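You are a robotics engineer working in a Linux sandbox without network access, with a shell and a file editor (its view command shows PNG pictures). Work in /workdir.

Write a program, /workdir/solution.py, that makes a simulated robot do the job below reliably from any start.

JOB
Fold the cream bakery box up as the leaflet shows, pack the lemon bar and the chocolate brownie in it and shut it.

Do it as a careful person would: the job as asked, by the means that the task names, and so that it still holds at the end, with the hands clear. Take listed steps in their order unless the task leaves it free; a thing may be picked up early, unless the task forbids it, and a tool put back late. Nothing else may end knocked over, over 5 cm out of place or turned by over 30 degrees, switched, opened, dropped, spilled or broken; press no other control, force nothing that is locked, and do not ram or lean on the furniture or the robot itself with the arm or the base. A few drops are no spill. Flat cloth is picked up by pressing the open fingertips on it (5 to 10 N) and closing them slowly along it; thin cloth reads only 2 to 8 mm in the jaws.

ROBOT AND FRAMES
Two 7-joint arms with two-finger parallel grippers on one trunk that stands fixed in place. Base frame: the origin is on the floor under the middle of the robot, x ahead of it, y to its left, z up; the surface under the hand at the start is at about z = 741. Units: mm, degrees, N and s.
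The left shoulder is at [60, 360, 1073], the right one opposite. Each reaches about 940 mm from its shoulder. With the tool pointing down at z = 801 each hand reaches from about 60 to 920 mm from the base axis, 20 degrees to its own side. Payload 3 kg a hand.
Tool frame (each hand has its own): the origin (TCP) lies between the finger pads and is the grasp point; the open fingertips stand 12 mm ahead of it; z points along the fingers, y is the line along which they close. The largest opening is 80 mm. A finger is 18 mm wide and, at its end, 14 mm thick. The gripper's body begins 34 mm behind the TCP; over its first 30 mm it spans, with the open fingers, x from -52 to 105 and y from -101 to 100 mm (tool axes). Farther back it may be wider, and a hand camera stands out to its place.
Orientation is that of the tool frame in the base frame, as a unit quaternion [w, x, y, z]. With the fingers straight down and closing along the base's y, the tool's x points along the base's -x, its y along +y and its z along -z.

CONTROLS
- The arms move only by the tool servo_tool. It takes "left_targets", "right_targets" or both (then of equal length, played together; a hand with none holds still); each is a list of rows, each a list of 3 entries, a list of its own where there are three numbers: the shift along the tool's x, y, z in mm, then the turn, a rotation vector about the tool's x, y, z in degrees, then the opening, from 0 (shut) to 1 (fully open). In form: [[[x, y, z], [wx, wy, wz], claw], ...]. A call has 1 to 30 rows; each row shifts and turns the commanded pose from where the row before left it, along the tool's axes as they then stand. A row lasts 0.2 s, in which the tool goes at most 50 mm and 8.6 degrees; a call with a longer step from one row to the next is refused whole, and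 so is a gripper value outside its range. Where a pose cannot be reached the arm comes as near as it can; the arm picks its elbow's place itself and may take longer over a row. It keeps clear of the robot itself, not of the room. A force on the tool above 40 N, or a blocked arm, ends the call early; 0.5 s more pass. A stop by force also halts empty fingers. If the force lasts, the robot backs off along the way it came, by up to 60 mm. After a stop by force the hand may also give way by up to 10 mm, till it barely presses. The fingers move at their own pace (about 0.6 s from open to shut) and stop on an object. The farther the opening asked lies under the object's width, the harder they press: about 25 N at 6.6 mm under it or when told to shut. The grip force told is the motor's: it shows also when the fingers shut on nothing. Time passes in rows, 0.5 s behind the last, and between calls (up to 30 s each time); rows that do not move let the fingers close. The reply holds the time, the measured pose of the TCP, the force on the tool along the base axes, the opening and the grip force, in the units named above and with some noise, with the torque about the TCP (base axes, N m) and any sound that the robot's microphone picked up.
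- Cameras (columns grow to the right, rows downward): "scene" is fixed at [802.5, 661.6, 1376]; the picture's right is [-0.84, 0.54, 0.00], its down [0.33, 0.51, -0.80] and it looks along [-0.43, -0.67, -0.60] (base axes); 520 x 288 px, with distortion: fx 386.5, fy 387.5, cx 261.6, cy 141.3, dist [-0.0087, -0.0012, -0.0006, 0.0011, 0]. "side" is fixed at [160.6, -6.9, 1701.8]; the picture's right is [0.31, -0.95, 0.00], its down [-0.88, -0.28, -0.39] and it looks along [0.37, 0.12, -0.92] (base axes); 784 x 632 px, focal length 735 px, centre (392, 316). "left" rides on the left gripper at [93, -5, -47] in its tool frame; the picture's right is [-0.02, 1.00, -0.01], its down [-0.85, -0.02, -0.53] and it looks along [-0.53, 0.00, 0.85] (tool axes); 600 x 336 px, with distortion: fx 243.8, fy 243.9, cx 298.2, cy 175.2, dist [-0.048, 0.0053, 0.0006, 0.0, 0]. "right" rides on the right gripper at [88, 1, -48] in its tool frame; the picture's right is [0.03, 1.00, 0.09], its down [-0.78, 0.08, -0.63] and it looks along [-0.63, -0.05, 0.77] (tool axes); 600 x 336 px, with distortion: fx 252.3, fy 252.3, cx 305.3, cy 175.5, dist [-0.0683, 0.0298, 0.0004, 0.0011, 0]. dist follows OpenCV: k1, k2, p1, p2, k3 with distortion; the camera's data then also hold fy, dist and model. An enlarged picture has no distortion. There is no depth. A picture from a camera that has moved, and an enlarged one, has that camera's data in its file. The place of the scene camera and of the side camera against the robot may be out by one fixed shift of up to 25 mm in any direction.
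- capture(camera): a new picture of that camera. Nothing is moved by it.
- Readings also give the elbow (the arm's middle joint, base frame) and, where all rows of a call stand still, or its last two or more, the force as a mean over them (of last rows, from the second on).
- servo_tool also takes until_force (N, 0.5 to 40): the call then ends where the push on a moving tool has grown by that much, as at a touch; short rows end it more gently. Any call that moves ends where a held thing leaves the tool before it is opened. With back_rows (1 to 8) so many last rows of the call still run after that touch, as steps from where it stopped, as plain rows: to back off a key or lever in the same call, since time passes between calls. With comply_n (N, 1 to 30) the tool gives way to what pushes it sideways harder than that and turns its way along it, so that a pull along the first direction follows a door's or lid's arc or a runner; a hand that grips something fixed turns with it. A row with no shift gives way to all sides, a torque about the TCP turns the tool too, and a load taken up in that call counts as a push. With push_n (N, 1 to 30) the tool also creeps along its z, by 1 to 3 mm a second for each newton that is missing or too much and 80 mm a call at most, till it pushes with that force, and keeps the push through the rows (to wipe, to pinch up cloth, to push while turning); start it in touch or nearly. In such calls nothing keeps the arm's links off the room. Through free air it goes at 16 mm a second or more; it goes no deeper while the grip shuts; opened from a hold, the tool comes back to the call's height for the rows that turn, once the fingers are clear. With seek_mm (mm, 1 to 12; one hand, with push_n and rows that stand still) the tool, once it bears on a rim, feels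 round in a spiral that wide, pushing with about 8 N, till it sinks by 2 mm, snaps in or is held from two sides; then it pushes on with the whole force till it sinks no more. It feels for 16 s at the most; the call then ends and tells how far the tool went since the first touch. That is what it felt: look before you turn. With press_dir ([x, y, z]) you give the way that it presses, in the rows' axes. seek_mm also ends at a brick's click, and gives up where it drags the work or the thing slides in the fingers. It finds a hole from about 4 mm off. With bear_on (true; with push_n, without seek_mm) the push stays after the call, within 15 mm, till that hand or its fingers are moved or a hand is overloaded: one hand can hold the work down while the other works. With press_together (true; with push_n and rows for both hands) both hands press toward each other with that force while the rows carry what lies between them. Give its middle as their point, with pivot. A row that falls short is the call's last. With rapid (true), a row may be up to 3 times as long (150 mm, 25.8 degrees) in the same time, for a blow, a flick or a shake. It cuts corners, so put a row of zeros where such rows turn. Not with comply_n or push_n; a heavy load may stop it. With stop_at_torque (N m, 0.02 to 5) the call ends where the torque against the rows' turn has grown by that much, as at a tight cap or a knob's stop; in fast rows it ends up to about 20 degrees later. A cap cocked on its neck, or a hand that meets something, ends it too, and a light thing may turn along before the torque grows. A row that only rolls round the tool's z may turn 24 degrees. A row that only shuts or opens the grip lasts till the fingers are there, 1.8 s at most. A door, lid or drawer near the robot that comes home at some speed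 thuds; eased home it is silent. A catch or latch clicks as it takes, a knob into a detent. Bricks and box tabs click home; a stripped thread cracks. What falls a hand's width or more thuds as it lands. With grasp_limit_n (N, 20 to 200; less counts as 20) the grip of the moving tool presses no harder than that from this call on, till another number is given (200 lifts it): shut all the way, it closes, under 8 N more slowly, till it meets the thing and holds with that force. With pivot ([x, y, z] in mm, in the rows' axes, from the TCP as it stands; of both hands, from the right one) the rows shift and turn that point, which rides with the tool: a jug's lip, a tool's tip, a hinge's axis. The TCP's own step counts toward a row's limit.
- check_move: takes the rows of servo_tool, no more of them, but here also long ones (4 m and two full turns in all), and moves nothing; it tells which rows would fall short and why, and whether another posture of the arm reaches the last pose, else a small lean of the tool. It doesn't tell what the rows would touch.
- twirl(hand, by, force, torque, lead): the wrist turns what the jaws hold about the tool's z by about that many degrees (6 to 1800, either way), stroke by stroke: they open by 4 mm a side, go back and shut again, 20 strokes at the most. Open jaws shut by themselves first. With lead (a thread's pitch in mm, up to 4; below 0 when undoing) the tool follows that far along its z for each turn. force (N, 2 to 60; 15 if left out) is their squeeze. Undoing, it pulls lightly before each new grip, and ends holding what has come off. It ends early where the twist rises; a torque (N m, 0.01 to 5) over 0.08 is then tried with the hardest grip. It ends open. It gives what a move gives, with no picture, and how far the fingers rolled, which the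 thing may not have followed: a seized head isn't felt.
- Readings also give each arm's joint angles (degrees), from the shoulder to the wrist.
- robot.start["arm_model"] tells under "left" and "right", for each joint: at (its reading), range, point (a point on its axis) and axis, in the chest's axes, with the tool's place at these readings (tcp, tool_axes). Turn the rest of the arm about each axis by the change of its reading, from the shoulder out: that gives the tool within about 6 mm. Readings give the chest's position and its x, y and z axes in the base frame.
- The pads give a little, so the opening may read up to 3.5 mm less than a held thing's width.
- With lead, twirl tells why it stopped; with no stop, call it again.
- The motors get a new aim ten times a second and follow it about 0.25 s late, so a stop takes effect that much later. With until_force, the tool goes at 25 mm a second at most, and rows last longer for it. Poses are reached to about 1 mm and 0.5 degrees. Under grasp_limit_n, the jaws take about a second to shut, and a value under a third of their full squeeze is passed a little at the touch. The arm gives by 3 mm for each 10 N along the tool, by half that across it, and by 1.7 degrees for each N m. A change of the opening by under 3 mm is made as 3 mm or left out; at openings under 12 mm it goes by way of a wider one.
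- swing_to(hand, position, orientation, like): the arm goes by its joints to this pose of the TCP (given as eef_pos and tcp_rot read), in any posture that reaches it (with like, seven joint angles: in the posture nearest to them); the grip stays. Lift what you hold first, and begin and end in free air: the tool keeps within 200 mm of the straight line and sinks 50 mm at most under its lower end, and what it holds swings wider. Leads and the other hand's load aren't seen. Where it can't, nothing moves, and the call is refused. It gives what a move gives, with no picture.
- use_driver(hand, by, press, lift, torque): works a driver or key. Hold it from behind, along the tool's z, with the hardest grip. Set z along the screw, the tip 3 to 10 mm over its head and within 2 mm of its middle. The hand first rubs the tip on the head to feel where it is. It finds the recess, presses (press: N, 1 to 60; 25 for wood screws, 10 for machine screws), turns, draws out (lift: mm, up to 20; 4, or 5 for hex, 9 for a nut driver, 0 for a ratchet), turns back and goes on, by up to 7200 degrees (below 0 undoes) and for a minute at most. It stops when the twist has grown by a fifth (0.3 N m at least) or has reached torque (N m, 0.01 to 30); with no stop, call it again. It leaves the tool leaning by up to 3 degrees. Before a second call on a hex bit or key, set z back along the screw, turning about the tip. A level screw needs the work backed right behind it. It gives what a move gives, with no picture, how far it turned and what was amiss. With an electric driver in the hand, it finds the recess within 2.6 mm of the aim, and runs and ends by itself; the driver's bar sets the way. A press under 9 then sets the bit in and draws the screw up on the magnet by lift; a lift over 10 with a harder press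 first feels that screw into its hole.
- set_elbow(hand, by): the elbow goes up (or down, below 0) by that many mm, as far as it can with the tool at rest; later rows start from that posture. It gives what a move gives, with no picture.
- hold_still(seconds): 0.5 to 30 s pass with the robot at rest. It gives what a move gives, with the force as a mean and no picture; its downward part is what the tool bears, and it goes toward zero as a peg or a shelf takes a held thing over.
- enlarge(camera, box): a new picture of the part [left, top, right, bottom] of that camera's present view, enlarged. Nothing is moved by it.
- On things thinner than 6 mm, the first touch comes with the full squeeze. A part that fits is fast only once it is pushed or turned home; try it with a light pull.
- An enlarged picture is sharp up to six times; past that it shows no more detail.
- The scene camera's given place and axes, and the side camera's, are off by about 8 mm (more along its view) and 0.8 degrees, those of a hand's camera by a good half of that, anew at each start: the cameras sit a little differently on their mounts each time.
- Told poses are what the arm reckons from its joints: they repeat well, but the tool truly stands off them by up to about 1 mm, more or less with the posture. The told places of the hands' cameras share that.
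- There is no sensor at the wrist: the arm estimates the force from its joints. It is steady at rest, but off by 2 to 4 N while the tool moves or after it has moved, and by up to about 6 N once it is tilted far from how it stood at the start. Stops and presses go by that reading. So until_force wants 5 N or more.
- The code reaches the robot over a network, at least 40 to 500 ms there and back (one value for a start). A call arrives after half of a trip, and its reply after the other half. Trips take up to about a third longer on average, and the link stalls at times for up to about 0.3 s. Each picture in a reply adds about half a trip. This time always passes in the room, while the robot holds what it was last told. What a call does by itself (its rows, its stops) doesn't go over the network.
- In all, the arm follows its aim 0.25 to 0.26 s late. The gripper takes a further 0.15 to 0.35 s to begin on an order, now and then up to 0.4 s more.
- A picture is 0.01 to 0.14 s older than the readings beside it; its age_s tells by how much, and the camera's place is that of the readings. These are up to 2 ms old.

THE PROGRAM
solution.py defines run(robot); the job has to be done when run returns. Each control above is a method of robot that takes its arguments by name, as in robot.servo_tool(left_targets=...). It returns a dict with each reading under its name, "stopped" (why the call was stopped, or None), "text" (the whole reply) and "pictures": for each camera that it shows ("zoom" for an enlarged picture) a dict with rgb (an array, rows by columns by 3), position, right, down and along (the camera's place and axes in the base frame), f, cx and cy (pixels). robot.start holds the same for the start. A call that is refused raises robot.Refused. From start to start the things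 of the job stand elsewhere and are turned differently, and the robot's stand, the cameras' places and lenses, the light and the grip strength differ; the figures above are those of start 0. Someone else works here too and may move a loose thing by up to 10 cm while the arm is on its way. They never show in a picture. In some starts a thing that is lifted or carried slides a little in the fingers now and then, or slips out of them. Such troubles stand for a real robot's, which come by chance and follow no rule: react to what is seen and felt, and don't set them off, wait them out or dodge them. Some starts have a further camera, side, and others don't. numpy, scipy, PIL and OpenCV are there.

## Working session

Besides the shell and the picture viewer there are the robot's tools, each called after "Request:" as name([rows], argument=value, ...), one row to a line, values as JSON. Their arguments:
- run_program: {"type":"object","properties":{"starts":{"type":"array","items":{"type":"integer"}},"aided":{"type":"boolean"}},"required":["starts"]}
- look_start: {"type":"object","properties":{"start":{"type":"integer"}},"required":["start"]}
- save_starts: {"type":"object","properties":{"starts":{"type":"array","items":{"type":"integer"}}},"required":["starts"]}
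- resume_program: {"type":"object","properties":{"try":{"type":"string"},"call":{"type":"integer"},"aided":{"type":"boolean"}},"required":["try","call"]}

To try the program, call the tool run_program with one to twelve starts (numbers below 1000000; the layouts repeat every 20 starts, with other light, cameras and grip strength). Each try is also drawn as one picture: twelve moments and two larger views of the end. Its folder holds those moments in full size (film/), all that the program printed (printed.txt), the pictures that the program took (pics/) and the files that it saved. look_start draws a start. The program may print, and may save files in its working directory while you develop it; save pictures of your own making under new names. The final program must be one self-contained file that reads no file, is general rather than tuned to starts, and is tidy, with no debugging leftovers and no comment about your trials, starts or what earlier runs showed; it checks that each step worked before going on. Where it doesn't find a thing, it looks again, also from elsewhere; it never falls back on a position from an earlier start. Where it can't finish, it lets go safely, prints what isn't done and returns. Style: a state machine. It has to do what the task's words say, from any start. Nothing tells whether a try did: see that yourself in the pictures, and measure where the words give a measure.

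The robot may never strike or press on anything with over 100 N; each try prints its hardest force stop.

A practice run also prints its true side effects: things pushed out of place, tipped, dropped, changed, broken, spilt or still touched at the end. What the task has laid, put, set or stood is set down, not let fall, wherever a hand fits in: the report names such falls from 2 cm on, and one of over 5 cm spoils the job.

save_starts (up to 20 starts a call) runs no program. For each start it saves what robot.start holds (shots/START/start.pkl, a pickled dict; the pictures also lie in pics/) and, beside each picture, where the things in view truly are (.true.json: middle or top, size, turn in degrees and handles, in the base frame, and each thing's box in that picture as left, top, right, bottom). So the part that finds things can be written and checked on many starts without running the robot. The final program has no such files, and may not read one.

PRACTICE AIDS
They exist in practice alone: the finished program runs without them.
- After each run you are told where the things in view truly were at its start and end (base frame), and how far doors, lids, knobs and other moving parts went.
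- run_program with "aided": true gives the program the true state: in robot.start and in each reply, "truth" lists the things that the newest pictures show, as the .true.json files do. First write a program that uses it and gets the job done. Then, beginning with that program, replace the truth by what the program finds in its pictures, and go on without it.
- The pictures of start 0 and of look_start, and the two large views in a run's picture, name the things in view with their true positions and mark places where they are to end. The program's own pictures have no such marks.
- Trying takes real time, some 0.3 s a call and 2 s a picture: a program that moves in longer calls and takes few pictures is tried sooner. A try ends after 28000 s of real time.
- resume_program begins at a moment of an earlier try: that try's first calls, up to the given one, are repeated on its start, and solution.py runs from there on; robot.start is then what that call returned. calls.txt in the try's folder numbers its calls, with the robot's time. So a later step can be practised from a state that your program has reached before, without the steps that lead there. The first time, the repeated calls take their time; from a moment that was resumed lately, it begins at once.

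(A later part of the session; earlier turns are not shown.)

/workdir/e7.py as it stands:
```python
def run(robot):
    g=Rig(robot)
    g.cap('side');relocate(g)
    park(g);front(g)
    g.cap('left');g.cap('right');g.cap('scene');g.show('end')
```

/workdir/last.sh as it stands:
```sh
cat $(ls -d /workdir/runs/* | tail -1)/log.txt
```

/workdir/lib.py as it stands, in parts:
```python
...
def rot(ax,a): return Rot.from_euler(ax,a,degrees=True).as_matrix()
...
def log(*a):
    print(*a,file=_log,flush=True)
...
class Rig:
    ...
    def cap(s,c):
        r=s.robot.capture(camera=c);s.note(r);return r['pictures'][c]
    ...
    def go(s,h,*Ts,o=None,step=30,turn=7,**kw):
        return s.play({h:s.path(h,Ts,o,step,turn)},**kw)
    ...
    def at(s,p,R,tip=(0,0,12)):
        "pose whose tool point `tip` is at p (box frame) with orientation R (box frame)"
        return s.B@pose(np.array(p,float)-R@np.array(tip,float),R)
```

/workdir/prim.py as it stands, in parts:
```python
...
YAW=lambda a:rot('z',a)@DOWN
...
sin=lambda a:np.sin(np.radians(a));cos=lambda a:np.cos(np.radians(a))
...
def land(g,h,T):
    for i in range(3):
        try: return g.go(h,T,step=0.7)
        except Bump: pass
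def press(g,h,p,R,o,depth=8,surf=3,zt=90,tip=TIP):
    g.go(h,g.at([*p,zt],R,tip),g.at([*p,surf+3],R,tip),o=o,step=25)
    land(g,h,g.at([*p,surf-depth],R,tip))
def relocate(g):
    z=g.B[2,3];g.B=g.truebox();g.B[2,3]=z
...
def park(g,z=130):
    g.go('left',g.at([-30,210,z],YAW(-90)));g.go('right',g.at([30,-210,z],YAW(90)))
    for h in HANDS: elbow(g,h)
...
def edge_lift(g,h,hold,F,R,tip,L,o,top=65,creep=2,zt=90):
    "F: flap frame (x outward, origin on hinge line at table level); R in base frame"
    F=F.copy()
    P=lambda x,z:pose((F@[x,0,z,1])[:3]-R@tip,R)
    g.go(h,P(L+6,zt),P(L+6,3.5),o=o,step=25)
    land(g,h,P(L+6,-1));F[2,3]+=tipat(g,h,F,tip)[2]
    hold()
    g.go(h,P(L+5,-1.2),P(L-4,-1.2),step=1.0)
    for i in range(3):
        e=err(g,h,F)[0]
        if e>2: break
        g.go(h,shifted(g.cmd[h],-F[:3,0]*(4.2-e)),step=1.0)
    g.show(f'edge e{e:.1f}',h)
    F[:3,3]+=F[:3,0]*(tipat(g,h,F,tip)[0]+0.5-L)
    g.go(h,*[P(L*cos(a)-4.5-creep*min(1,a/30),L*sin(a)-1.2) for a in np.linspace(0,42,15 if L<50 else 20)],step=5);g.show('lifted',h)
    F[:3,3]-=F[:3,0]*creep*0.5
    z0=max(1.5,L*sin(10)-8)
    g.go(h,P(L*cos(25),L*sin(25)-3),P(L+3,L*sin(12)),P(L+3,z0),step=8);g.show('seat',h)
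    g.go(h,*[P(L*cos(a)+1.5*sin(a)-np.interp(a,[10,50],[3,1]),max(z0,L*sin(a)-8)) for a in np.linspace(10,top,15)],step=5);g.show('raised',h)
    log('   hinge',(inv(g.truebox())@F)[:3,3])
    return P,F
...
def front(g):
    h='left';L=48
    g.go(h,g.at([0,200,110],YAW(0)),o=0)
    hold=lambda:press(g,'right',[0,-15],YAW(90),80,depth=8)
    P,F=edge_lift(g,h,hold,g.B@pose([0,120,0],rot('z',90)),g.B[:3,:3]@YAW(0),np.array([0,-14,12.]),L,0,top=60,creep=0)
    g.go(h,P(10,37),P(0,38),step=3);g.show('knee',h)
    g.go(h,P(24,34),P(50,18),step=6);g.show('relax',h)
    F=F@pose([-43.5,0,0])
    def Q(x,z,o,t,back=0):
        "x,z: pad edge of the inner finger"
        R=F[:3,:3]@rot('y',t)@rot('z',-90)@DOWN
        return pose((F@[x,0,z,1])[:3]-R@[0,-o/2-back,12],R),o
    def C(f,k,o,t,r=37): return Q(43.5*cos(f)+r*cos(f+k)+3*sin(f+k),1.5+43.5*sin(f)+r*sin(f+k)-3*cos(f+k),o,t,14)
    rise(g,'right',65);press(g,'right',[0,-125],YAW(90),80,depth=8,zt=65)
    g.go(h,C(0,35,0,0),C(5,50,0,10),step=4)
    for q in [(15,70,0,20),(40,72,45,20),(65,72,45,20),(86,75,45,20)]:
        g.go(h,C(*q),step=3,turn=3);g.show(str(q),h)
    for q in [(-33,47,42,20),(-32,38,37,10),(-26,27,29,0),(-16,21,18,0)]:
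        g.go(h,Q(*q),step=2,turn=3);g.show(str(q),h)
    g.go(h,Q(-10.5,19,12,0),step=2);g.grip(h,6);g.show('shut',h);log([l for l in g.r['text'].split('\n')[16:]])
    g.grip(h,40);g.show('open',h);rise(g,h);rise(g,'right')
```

Request:
resume_program(try="021_start10", call=62, aided=true)

```text
start 10: the program ran to its end; ended at 195 s after 11 calls; force stops 1, the hardest at 63 N; side effects: bake box is still touched; picture: runs/030_start10/film.png
truly, at the start (base frame, mm): cream bakery box middle [472.0, -193.0, 736.0], turned -174.0 degrees; lemon bar middle [460.0, 151.0, 758.0], turned 55.0 degrees; cream bakery box inside top [472.0, -195.0, 738.0], turned -174.0 degrees; chocolate brownie middle [536.0, 123.0, 758.0], turned -91.0 degrees; serving board middle [506.0, 153.0, 740.0], turned -116.0 degrees; cream bakery box back wall middle [481.0, -291.0, 736.0], turned to -0.0 degrees (shut 90.0, open 0.0); cream bakery box left back ear middle [584.0, -281.0, 736.0], turned to 0.0 degrees (shut 90.0, open 0.0); cream bakery box left side middle [574.0, -183.0, 736.0], turned to 0.0 degrees (shut 90.0, open 0.0); cream bakery box right back ear middle [379.0, -301.0, 736.0], turned to 0.0 degrees (shut 90.0, open 0.0); cream bakery box right side middle [369.0, -203.0, 736.0], turned to 0.0 degrees (shut 90.0, open 0.0); cream bakery box lid middle [490.0, -384.0, 736.0], turned to 0.0 degrees (shut 90.0, open 0.0); cream bakery box left lid wing middle [583.0, -378.0, 736.0], turned to 0.0 degrees (shut 90.0, open 0.0); cream bakery box front wall middle [462.0, -96.0, 736.0], turned to -0.0 degrees (shut 90.0, open 0.0); cream bakery box right lid wing middle [398.0, -396.0, 736.0], turned to 0.0 degrees (shut 90.0, open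 0.0); cream bakery box wall top middle [460.0, -71.0, 736.0], turned to -0.0 degrees (shut 90.0, open 0.0); cream bakery box left front ear middle [565.0, -84.0, 736.0], turned to -0.0 degrees (shut 90.0, open 0.0)
truly, at the end (base frame, mm): cream bakery box middle [474.0, -200.0, 737.0], turned -174.0 degrees; lemon bar middle [460.0, 151.0, 758.0], turned 55.0 degrees; cream bakery box inside top [474.0, -202.0, 738.0], turned -174.0 degrees; chocolate brownie middle [536.0, 123.0, 758.0], turned -91.0 degrees; cream bakery box inner wall middle [458.0, -54.0, 737.0], turned to 0.6 degrees (shut 90.0, open 0.0); cream bakery box wall top middle [461.0, -78.0, 737.0], turned to 0.4 degrees (shut 90.0, open 0.0); cream bakery box back wall middle [485.0, -298.0, 737.0], turned to 0.0 degrees (shut 90.0, open 0.0); cream bakery box front wall middle [464.0, -103.0, 737.0], turned to 0.0 degrees (shut 90.0, open 0.0); cream bakery box right side middle [386.0, -210.0, 757.0], turned to 71.2 degrees (shut 90.0, open 0.0); cream bakery box left side middle [562.0, -191.0, 757.0], turned to 72.3 degrees (shut 90.0, open 0.0); cream bakery box right back ear middle [417.0, -282.0, 765.0], turned to 86.2 degrees (shut 90.0, open 0.0); cream bakery box left back ear middle [547.0, -267.0, 764.0], turned to 87.5 degrees (shut 90.0, open 0.0); cream bakery box left front ear middle [528.0, -120.0, 765.0], turned to 87.0 degrees (shut 90.0, open 0.0); cream bakery box right front ear middle [404.0, -132.0, 766.0], turned to 84.9 degrees (shut 90.0, open 0.0); cream bakery box lid middle [495.0, -391.0, 737.0], turned to -0.0 degrees (shut 90.0, open 0.0); serving board middle [506.0, 153.0, 740.0], turned -116.0 degrees
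truly, parts that move: cream bakery box back wall turns from 90 (shut) to 0 (open) degrees: -0 at the start, -0 to -0 on the way, 0 at the end; cream bakery box left back ear turns from 90 (shut) to 0 (open) degrees: 0 at the start, 0 to 87.6 on the way, 87.5 at the end; cream bakery box left side turns from 90 (shut) to 0 (open) degrees: 0 at the start, 0 to 72.3 on the way, 72.3 at the end; cream bakery box right back ear turns from 90 (shut) to 0 (open) degrees: 0 at the start, 0 to 86.3 on the way, 86.2 at the end; cream bakery box right side turns from 90 (shut) to 0 (open) degrees: 0 at the start, 0 to 71.2 on the way, 71.2 at the end; cream bakery box lid turns from 90 (shut) to 0 (open) degrees: 0 at the start, 0 to 0 on the way, -0 at the end; cream bakery box left lid wing turns from 90 (shut) to 0 (open) degrees: 0 at the start, 0 to 0.1 on the way, 0.1 at the end; cream bakery box front wall turns from 90 (shut) to 0 (open) degrees: -0 at the start, -0 to -0 on the way, 0 at the end
```

```bash
cd /workdir && ./last.sh | sed 's/Lbe=8. Rbe=8. //'
```

```text
resumed /workdir/runs/029_start10/states.pkl
   elbow right [35.4, 8.5, -39.3, 143.8, 10.5, 30.0, -108.7] [-10.9, 6.5, 5.5, 144.1, -1.3, 29.2, -100.3]
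16 edge e2.1  L p(0.3,180.2,12.8) e(0.3,2.1,1.0) F(1,5,1) w0 Ls=72 Rs=71 Lfe=87 Rfe=85 box(473,-197,736,6,t0)
   stopped: stopped in row 11 (right hand): the force on the tool passed its limit at 63 N (the readings are from after the stop); the command
17 at stop  L p(0.6,176.8,30.6) e(0.0,0.0,0.0) F(-1,0,0) w0 R p(0.3,-15.7,15.5) e(0.0,0.0,0.0) F(1,0,-1) w80 Ls=72 Rs=71 Lfe=87 Rfe=85 I=1 box(474,-200,737,6,t0)
```

```bash
cd /workdir; cat > e5.py <<'E'
import re
def run(robot):
    g=Rig(robot);park(g)
    g.go('left',g.at([0,330,130],YAW(-90)))
    h='right'
    for name,p,surf,depth,tilt,tip in [('card flat2 20',(0,0),3,8,(0,0),TIP),('card tilt1 20',(0,0),3,8,(4,4),MID),('card flat2 10',(0,0),3,4,(0,0),TIP),('card tilt2 20',(0,0),3,8,(0,5),TIP),('table flat',(200,-60),0,0.7,(0,0),TIP),('table tilt',(160,-60),0,0.7,(2,2),MID)]:
        R=YAW(90)@rot('x',tilt[0])@rot('y',tilt[1]);out=[];fz=[]
        low=max((R@[a,b,0])[2] for a in(-9,9) for b in(-7,7))
        P=lambda x,y,z,a=0:g.at([p[0]+x,p[1]+y,z+low],rot('z',a)@R,tip)
        g.go(h,P(0,0,40),P(0,0,surf+3),o=80)
        for i in range(12):
            try:
                g.go(h,P(0,0,surf-depth),step=0.7)
                g.go(h,*[P(10*sin(a),10-10*cos(a),surf-depth,12*sin(a)) for a in range(12,361,12)]);fz.append(g.r[h+'_force'][2])
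                g.go(h,P(0,0,surf+3),step=4)
            except Bump:
                out.append(re.search(r'row (\d+).*at (\d+) N',g.r['stopped']).groups());g.go(h,P(0,0,surf+3),step=4)
        log('RES',name,out,np.round(fz));g.go(h,P(0,0,40));g.cap('side');relocate(g)
E
cat lib.py prim.py e5.py > solution.py
```

```text
(no output)
```

Request:
run_program(starts=[10], aided=true)

```text
start 10: the program ran to its end; ended at 540 s after 162 calls; force stops 18, the hardest at 40 N; side effects: the hand isn't clear of brownie bar; picture: runs/031_start10/film.png
truly, at the start (base frame, mm): cream bakery box middle [472.0, -193.0, 736.0], turned -174.0 degrees; lemon bar middle [460.0, 151.0, 758.0], turned 55.0 degrees; cream bakery box inside top [472.0, -195.0, 738.0], turned -174.0 degrees; chocolate brownie middle [536.0, 123.0, 758.0], turned -91.0 degrees; serving board middle [506.0, 153.0, 740.0], turned -116.0 degrees; cream bakery box back wall middle [481.0, -291.0, 736.0], turned to -0.0 degrees (shut 90.0, open 0.0); cream bakery box left back ear middle [584.0, -281.0, 736.0], turned to 0.0 degrees (shut 90.0, open 0.0); cream bakery box left side middle [574.0, -183.0, 736.0], turned to 0.0 degrees (shut 90.0, open 0.0); cream bakery box right back ear middle [379.0, -301.0, 736.0], turned to 0.0 degrees (shut 90.0, open 0.0); cream bakery box right side middle [369.0, -203.0, 736.0], turned to 0.0 degrees (shut 90.0, open 0.0); cream bakery box lid middle [490.0, -384.0, 736.0], turned to 0.0 degrees (shut 90.0, open 0.0); cream bakery box left lid wing middle [583.0, -378.0, 736.0], turned to 0.0 degrees (shut 90.0, open 0.0); cream bakery box front wall middle [462.0, -96.0, 736.0], turned to -0.0 degrees (shut 90.0, open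 0.0); cream bakery box right lid wing middle [398.0, -396.0, 736.0], turned to 0.0 degrees (shut 90.0, open 0.0); cream bakery box wall top middle [460.0, -71.0, 736.0], turned to -0.0 degrees (shut 90.0, open 0.0); cream bakery box left front ear middle [565.0, -84.0, 736.0], turned to -0.0 degrees (shut 90.0, open 0.0)
truly, at the end (base frame, mm): cream bakery box middle [406.0, -16.0, 737.0], turned -120.0 degrees; lemon bar middle [470.0, 167.0, 758.0], turned 54.0 degrees; cream bakery box inside top [407.0, -17.0, 738.0], turned -120.0 degrees; chocolate brownie middle [545.0, 137.0, 758.0], turned -92.0 degrees; cream bakery box left back ear middle [542.0, 25.0, 737.0], turned to 0.1 degrees (shut 90.0, open 0.0); cream bakery box left side middle [457.0, 73.0, 737.0], turned to 0.0 degrees (shut 90.0, open 0.0); serving board middle [516.0, 168.0, 740.0], turned -117.0 degrees; cream bakery box back wall middle [491.0, -65.0, 737.0], turned to -0.0 degrees (shut 90.0, open 0.0); cream bakery box left lid wing middle [621.0, -32.0, 737.0], turned to 0.0 degrees (shut 90.0, open 0.0); cream bakery box left front ear middle [370.0, 123.0, 737.0], turned to 0.1 degrees (shut 90.0, open 0.0); cream bakery box lid middle [572.0, -111.0, 736.0], turned to 0.0 degrees (shut 90.0, open 0.0); cream bakery box front wall middle [320.0, 32.0, 737.0], turned to 0.0 degrees (shut 90.0, open 0.0); cream bakery box wall top middle [299.0, 45.0, 737.0], turned to 0.1 degrees (shut 90.0, open 0.0); cream bakery box right back ear middle [439.0, -154.0, 737.0], turned to 0.1 degrees (shut 90.0, open 0.0); cream bakery box inner wall middle [278.0, 57.0, 737.0], turned to 0.0 degrees (shut 90.0, open 0.0); cream bakery box right side middle [355.0, -106.0, 737.0], turned to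 0.0 degrees (shut 90.0, open 0.0)
truly, parts that move: cream bakery box back wall turns from 90 (shut) to 0 (open) degrees: -0 at the start, -0 to -0 on the way, -0 at the end; cream bakery box left back ear turns from 90 (shut) to 0 (open) degrees: 0 at the start, 0 to 0.1 on the way, 0.1 at the end; cream bakery box left side turns from 90 (shut) to 0 (open) degrees: 0 at the start, 0 to 0 on the way, 0 at the end; cream bakery box right back ear turns from 90 (shut) to 0 (open) degrees: 0 at the start, 0 to 0.1 on the way, 0.1 at the end; cream bakery box right side turns from 90 (shut) to 0 (open) degrees: 0 at the start, 0 to 0.1 on the way, 0 at the end; cream bakery box lid turns from 90 (shut) to 0 (open) degrees: 0 at the start, 0 to 0 on the way, 0 at the end; cream bakery box left lid wing turns from 90 (shut) to 0 (open) degrees: 0 at the start, 0 to 0 on the way, 0 at the end; cream bakery box front wall turns from 90 (shut) to 0 (open) degrees: -0 at the start, -0 to 0.2 on the way, 0 at the end
```

```bash
cd /workdir && ./last.sh | grep -E "RES|SHORT"
```

```text
RES card flat2 20 [('5', '40'), ('30', '40'), ('3', '40'), ('3', '40'), ('5', '40'), ('28', '40'), ('30', '40'), ('3', '40'), ('17', '40'), ('4', '40'), ('21', '40')] [24.]
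RES card tilt1 20 [] [15. 17. 16. 17. 16. 17. 16. 17. 18. 16. 19. 16.]
RES card flat2 10 [('30', '40'), ('30', '40')] [14. 14. 12. 12. 13. 13. 12. 12. 10. 10.]
RES card tilt2 20 [('29', '40'), ('24', '40'), ('6', '40'), ('4', '40'), ('3', '40')] [20. 21. 21. 22. 19. 21. 20.]
   SHORT right [ -4.3  84.8 -35.8]  | , 1.0]]
```

```bash
cd /workdir
python3 - <<'E'
s=open('/workdir/prim.py').read()
a=s.index("def press(");b=s.index("def relocate")
s=s[:a]+'''def press(g,h,p,R,o,depth=8,surf=3,zt=90,tip=None):
    R=R@rot('x',4)@rot('y',4);tip=(-9,o/2+14,12)
    g.go(h,g.at([*p,zt],R,tip),g.at([*p,surf+3],R,tip),o=o,step=25)
    land(g,h,g.at([*p,surf-depth],R,tip))
'''+s[b:]
s=s.replace("    F=F.copy()\n    P=lambda","    F=F.copy();R=R@rot('x',2*np.sign(tip[1]))@rot('y',1.5)\n    P=lambda")
s=s.replace("[0,-15],YAW(90),80,depth=8","[0,0],YAW(90),0,depth=8").replace("[0,-125],YAW(90),80,depth=8","[0,-112],YAW(90),0,depth=7")
open('/workdir/prim.py','w').write(s)
E
cat lib.py prim.py e7.py > solution.py
```

```text
(no output)
```

Request:
resume_program(try="021_start10", call=62, aided=true)

```text
start 10: the program ran to its end; ended at 205 s after 16 calls; force stops 0; side effects: bake box is still touched; bake box inner is still touched; picture: runs/032_start10/film.png
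truly, at the start (base frame, mm): cream bakery box middle [472.0, -193.0, 736.0], turned -174.0 degrees; lemon bar middle [460.0, 151.0, 758.0], turned 55.0 degrees; cream bakery box inside top [472.0, -195.0, 738.0], turned -174.0 degrees; chocolate brownie middle [536.0, 123.0, 758.0], turned -91.0 degrees; serving board middle [506.0, 153.0, 740.0], turned -116.0 degrees; cream bakery box back wall middle [481.0, -291.0, 736.0], turned to -0.0 degrees (shut 90.0, open 0.0); cream bakery box left back ear middle [584.0, -281.0, 736.0], turned to 0.0 degrees (shut 90.0, open 0.0); cream bakery box left side middle [574.0, -183.0, 736.0], turned to 0.0 degrees (shut 90.0, open 0.0); cream bakery box right back ear middle [379.0, -301.0, 736.0], turned to 0.0 degrees (shut 90.0, open 0.0); cream bakery box right side middle [369.0, -203.0, 736.0], turned to 0.0 degrees (shut 90.0, open 0.0); cream bakery box lid middle [490.0, -384.0, 736.0], turned to 0.0 degrees (shut 90.0, open 0.0); cream bakery box left lid wing middle [583.0, -378.0, 736.0], turned to 0.0 degrees (shut 90.0, open 0.0); cream bakery box front wall middle [462.0, -96.0, 736.0], turned to -0.0 degrees (shut 90.0, open 0.0); cream bakery box right lid wing middle [398.0, -396.0, 736.0], turned to 0.0 degrees (shut 90.0, open 0.0); cream bakery box wall top middle [460.0, -71.0, 736.0], turned to -0.0 degrees (shut 90.0, open 0.0); cream bakery box left front ear middle [565.0, -84.0, 736.0], turned to -0.0 degrees (shut 90.0, open 0.0)
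truly, at the end (base frame, mm): cream bakery box middle [474.0, -198.0, 736.0], turned -174.0 degrees; lemon bar middle [460.0, 151.0, 758.0], turned 55.0 degrees; cream bakery box inside top [474.0, -200.0, 738.0], turned -174.0 degrees; chocolate brownie middle [536.0, 123.0, 758.0], turned -91.0 degrees; cream bakery box inner wall middle [460.0, -64.0, 762.0], turned to 15.7 degrees (shut 90.0, open 0.0); cream bakery box wall top middle [461.0, -77.0, 741.0], turned to 43.7 degrees (shut 90.0, open 0.0); cream bakery box front wall middle [464.0, -100.0, 737.0], turned to 2.5 degrees (shut 90.0, open 0.0); cream bakery box left side middle [562.0, -189.0, 757.0], turned to 72.3 degrees (shut 90.0, open 0.0); cream bakery box left back ear middle [546.0, -265.0, 764.0], turned to 87.5 degrees (shut 90.0, open 0.0); cream bakery box back wall middle [485.0, -296.0, 736.0], turned to 0.0 degrees (shut 90.0, open 0.0); cream bakery box left front ear middle [528.0, -117.0, 765.0], turned to 87.1 degrees (shut 90.0, open 0.0); cream bakery box right side middle [386.0, -207.0, 757.0], turned to 71.2 degrees (shut 90.0, open 0.0); cream bakery box right back ear middle [417.0, -279.0, 765.0], turned to 86.3 degrees (shut 90.0, open 0.0); cream bakery box right front ear middle [404.0, -129.0, 766.0], turned to 85.0 degrees (shut 90.0, open 0.0); cream bakery box lid middle [495.0, -388.0, 736.0], turned to -0.0 degrees (shut 90.0, open 0.0); cream bakery box left lid wing middle [588.0, -381.0, 737.0], turned to 0.1 degrees (shut 90.0, open 0.0)
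truly, parts that move: cream bakery box back wall turns from 90 (shut) to 0 (open) degrees: -0 at the start, -0 to -0 on the way, 0 at the end; cream bakery box left back ear turns from 90 (shut) to 0 (open) degrees: 0 at the start, 0 to 87.6 on the way, 87.5 at the end; cream bakery box left side turns from 90 (shut) to 0 (open) degrees: 0 at the start, 0 to 72.3 on the way, 72.3 at the end; cream bakery box right back ear turns from 90 (shut) to 0 (open) degrees: 0 at the start, 0 to 86.3 on the way, 86.3 at the end; cream bakery box right side turns from 90 (shut) to 0 (open) degrees: 0 at the start, 0 to 71.2 on the way, 71.2 at the end; cream bakery box lid turns from 90 (shut) to 0 (open) degrees: 0 at the start, 0 to 0 on the way, -0 at the end; cream bakery box left lid wing turns from 90 (shut) to 0 (open) degrees: 0 at the start, 0 to 0.1 on the way, 0.1 at the end; cream bakery box front wall turns from 90 (shut) to 0 (open) degrees: -0 at the start, -0 to 3.7 on the way, 2.5 at the end
```

```bash
cd /workdir && ./last.sh | sed 's/Lbe=8. Rbe=8. //'
```

```text
resumed /workdir/runs/030_start10/states.pkl
   elbow right [35.4, 8.5, -39.3, 143.8, 10.5, 30.0, -108.7] [-10.9, 6.5, 5.5, 144.1, -1.3, 29.2, -100.3]
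18 edge e3.9  L p(0.3,179.1,13.5) e(-0.0,3.9,1.4) F(-2,12,6) w0 Ls=72 Rs=71 Lfe=87 Rfe=85 box(473,-197,736,6,t0)
19 lifted  L p(0.9,167.4,45.1) e(0.6,4.6,0.9) F(-1,12,3) w0 Ls=72 Rs=71 Lfe=87 Rfe=85 F=2 T=24 I=15 box(474,-198,736,6,t0)
20 seat  L p(0.3,182.6,15.3) e(-0.0,-0.1,0.6) F(-0,-2,-1) w0 Ls=72 Rs=71 Lfe=87 Rfe=85 F=1 T=8 I=2 box(474,-198,736,6,t0)
21 raised  L p(0.6,157.9,48.2) e(0.3,1.9,1.4) F(-1,7,3) w0 Ls=72 Rs=71 Lfe=87 Rfe=85 F=4 T=38 I=16 box(474,-198,736,6,t0)
   hinge [ -0.9 119.2   0.7]
   SHORT left [-0.3 23.4  2.8]  | , 1.0]]
22 short  L p(0.5,155.2,49.3) e(0.2,23.5,-2.0) F(-1,7,2) w0 R p(13.9,-9.0,15.3) e(0.9,-0.9,6.7) F(-2,-5,19) w0 Ls=72 Rs=71 Lfe=87 Rfe=85 F=3 T=44 I=16 box(474,-198,736,6,t0)
[38.3, 32.2, 6.6, 120.5, -7.2, 30.3, 56.4] [15.8, 26.8, 0.3, 142.7, -32.1, 8.5, -48.0]
left hand would fall short: row 1 (row 1: the arm would meet the other arm; short by 24.0 mm and 0.0 degrees; no clear posture reaches the last pose from here; it does with the tool turned by [9.0, 12.0, 0.0] degrees about the base axes)
```

```bash
cd /workdir && sed -i "s/R=R@rot('x',4)@rot('y',4);tip=(-9,/R=R@rot('x',4)@rot('y',-4);tip=(9,/; s/@rot('y',1.5)/@rot('y',-1.5)/; s/\[0,0\],YAW(90),0,depth=8/[0,-40],YAW(90),0,depth=9/" prim.py; cat lib.py prim.py e7.py > solution.py
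```

```text
(no output)
```

Request:
resume_program(try="021_start10", call=62, aided=true)

```text
start 10: the program ran to its end; ended at 246 s after 36 calls; force stops 0; side effects: none; picture: runs/033_start10/film.png
truly, at the start (base frame, mm): cream bakery box middle [472.0, -193.0, 736.0], turned -174.0 degrees; lemon bar middle [460.0, 151.0, 758.0], turned 55.0 degrees; cream bakery box inside top [472.0, -195.0, 738.0], turned -174.0 degrees; chocolate brownie middle [536.0, 123.0, 758.0], turned -91.0 degrees; serving board middle [506.0, 153.0, 740.0], turned -116.0 degrees; cream bakery box back wall middle [481.0, -291.0, 736.0], turned to -0.0 degrees (shut 90.0, open 0.0); cream bakery box left back ear middle [584.0, -281.0, 736.0], turned to 0.0 degrees (shut 90.0, open 0.0); cream bakery box left side middle [574.0, -183.0, 736.0], turned to 0.0 degrees (shut 90.0, open 0.0); cream bakery box right back ear middle [379.0, -301.0, 736.0], turned to 0.0 degrees (shut 90.0, open 0.0); cream bakery box right side middle [369.0, -203.0, 736.0], turned to 0.0 degrees (shut 90.0, open 0.0); cream bakery box lid middle [490.0, -384.0, 736.0], turned to 0.0 degrees (shut 90.0, open 0.0); cream bakery box left lid wing middle [583.0, -378.0, 736.0], turned to 0.0 degrees (shut 90.0, open 0.0); cream bakery box front wall middle [462.0, -96.0, 736.0], turned to -0.0 degrees (shut 90.0, open 0.0); cream bakery box right lid wing middle [398.0, -396.0, 736.0], turned to 0.0 degrees (shut 90.0, open 0.0); cream bakery box wall top middle [460.0, -71.0, 736.0], turned to -0.0 degrees (shut 90.0, open 0.0); cream bakery box left front ear middle [565.0, -84.0, 736.0], turned to -0.0 degrees (shut 90.0, open 0.0)
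truly, at the end (base frame, mm): cream bakery box middle [474.0, -197.0, 737.0], turned -174.0 degrees; lemon bar middle [460.0, 151.0, 758.0], turned 55.0 degrees; cream bakery box inside top [474.0, -199.0, 738.0], turned -174.0 degrees; chocolate brownie middle [536.0, 123.0, 758.0], turned -91.0 degrees; cream bakery box right front ear middle [403.0, -129.0, 766.0], turned to 84.9 degrees (shut 90.0, open 0.0); cream bakery box left front ear middle [528.0, -116.0, 766.0], turned to 86.9 degrees (shut 90.0, open 0.0); cream bakery box left back ear middle [546.0, -264.0, 764.0], turned to 87.3 degrees (shut 90.0, open 0.0); cream bakery box inner wall middle [459.0, -62.0, 760.0], turned to 2.9 degrees (shut 90.0, open 0.0); cream bakery box back wall middle [484.0, -295.0, 737.0], turned to 0.2 degrees (shut 90.0, open 0.0); cream bakery box front wall middle [463.0, -99.0, 737.0], turned to -0.8 degrees (shut 90.0, open 0.0); cream bakery box right back ear middle [417.0, -278.0, 765.0], turned to 86.1 degrees (shut 90.0, open 0.0); cream bakery box wall top middle [461.0, -76.0, 739.0], turned to 54.4 degrees (shut 90.0, open 0.0); cream bakery box lid middle [494.0, -387.0, 737.0], turned to 0.0 degrees (shut 90.0, open 0.0); cream bakery box right side middle [386.0, -206.0, 757.0], turned to 71.2 degrees (shut 90.0, open 0.0); cream bakery box left side middle [561.0, -188.0, 757.0], turned to 72.3 degrees (shut 90.0, open 0.0); cream bakery box left lid wing middle [587.0, -380.0, 737.0], turned to 0.1 degrees (shut 90.0, open 0.0)
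truly, parts that move: cream bakery box back wall turns from 90 (shut) to 0 (open) degrees: -0 at the start, -0 to 6.9 on the way, 0.2 at the end; cream bakery box left back ear turns from 90 (shut) to 0 (open) degrees: 0 at the start, 0 to 87.6 on the way, 87.3 at the end; cream bakery box left side turns from 90 (shut) to 0 (open) degrees: 0 at the start, 0 to 72.3 on the way, 72.3 at the end; cream bakery box right back ear turns from 90 (shut) to 0 (open) degrees: 0 at the start, 0 to 86.3 on the way, 86.1 at the end; cream bakery box right side turns from 90 (shut) to 0 (open) degrees: 0 at the start, 0 to 71.2 on the way, 71.2 at the end; cream bakery box lid turns from 90 (shut) to 0 (open) degrees: 0 at the start, 0 to 0.1 on the way, 0 at the end; cream bakery box left lid wing turns from 90 (shut) to 0 (open) degrees: 0 at the start, 0 to 0.1 on the way, 0.1 at the end; cream bakery box front wall turns from 90 (shut) to 0 (open) degrees: -0 at the start, -0.8 to 14.1 on the way, -0.8 at the end
```

```bash
cd /workdir && ./last.sh | sed 's/Lbe=8. Rbe=8. //'
```

```text
resumed /workdir/runs/032_start10/states.pkl
   elbow right [35.4, 8.5, -39.3, 143.8, 10.5, 30.0, -108.7] [-10.9, 6.5, 5.5, 144.1, -1.3, 29.2, -100.3]
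19 edge e3.9  L p(-0.2,179.2,13.5) e(0.1,3.9,1.1) F(-0,13,6) w0 Ls=72 Rs=71 Lfe=87 Rfe=85 box(474,-197,736,6,t0)
20 lifted  L p(0.0,166.8,45.2) e(0.4,3.9,0.7) F(-2,11,3) w0 Ls=72 Rs=71 Lfe=87 Rfe=85 F=1 T=27 I=16 box(474,-198,736,6,t0)
21 seat  L p(-0.8,182.8,15.9) e(-0.5,0.0,0.9) F(-1,-1,-0) w0 Ls=72 Rs=71 Lfe=87 Rfe=85 F=1 T=10 I=2 box(474,-197,736,6,t0)
22 raised  L p(-0.1,158.5,47.9) e(0.2,2.4,0.8) F(-3,7,3) w0 Ls=72 Rs=71 Lfe=87 Rfe=85 F=6 T=36 I=15 box(474,-197,736,6,t0)
   hinge [ -1.  118.3   1.1]
23 knee  L p(0.0,132.4,53.1) e(0.4,0.7,1.5) F(-1,3,2) w0 Ls=72 Rs=71 Lfe=87 Rfe=85 F=1 T=77 I=15 box(475,-197,736,6,t0)
24 relax  L p(-0.3,181.7,32.4) e(0.0,-0.1,0.9) F(-1,1,-0) w0 Ls=72 Rs=71 Lfe=87 Rfe=85 F=1 T=38 I=4 box(475,-197,736,6,t0)
29 (15, 70, 0, 20)  L p(0.2,141.0,57.7) e(0.2,0.8,0.8) F(-2,4,-0) w0 Ls=72 Lfe=87 Rfe=85 F=8 T=65 I=8 B=2 box(474,-197,740,6,t2)
30 (40, 72, 45, 20)  L p(0.4,136.5,65.9) e(0.3,1.1,1.1) F(-2,4,1) w44 Ls=72 Lfe=87 Rfe=85 F=14 T=90 I=12 B=7 box(474,-198,746,6,t7)
31 (65, 72, 45, 20)  L p(0.3,106.8,68.5) e(0.3,0.2,0.3) F(-2,0,-0) w45 Ls=72 Lfe=87 Rfe=85 F=-1 T=54 I=3 box(474,-197,737,6,t0)
32 (86, 75, 45, 20)  L p(-0.0,82.8,60.2) e(-0.0,0.6,0.5) F(-1,0,-0) w45 Ls=72 Rs=71 Lfe=87 Rfe=85 F=-1 T=54 I=3 box(474,-197,737,6,t0)
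33 (-33, 47, 42, 20)  L p(0.7,66.0,52.8) e(0.7,0.4,0.6) F(-1,1,-1) w42 Ls=72 Rs=71 Lfe=87 Rfe=85 F=-1 T=54 I=3 box(474,-197,737,6,t0)
34 (-32, 38, 37, 10)  L p(0.0,63.4,48.0) e(0.1,0.4,0.3) F(-1,0,-1) w39 Ls=72 Rs=71 Lfe=87 Rfe=85 F=-1 T=54 I=3 box(474,-197,737,6,t0)
35 (-26, 27, 29, 0)  L p(0.4,64.2,41.0) e(0.4,1.0,0.9) F(-1,1,1) w29 Ls=72 Rs=71 Lfe=87 Rfe=85 F=-1 T=54 I=3 box(474,-197,737,6,t0)
36 (-16, 21, 18, 0)  L p(0.3,68.0,34.1) e(0.4,0.3,-0.0) F(0,0,0) w18 Ls=72 Rs=71 Lfe=87 Rfe=85 F=-1 T=54 I=3 box(474,-197,737,6,t0)
38 shut  L p(0.2,70.6,32.6) e(0.2,0.4,0.5) F(-0,-0,-1) w6 Ls=72 Rs=71 Lfe=87 Rfe=85 F=-1 T=54 I=3 box(474,-197,737,6,t0)
['right_gripper_force: 25.8', 'right_joint angles: [-3.7, 26.1, 8.9, 147.5, -4.2, 2.6, -87.6]', 'right_elbow: [272.9, -361.1, 1321.0]', "left joints allow a turn about the tool's z of: [300.0, -80.0]", 'chest position: [-0.2, 0.1, 1073.0]', 'chest axes: [[1.0, 0.0, 0.0003], [0.0, 1.0, -0.0001], [-0.0003, 0.0001, 1.0]]']
39 open  L p(-0.0,70.7,32.8) e(0.0,0.5,0.7) F(-0,-0,-1) w40 Ls=72 Rs=71 Lfe=87 Rfe=85 F=-1 T=54 I=3 box(474,-197,737,6,t0)
44 end  Ls=72 Rs=71 Lfe=87 Rfe=85 F=-1 T=54 I=3 box(474,-197,737,6,t0)
```

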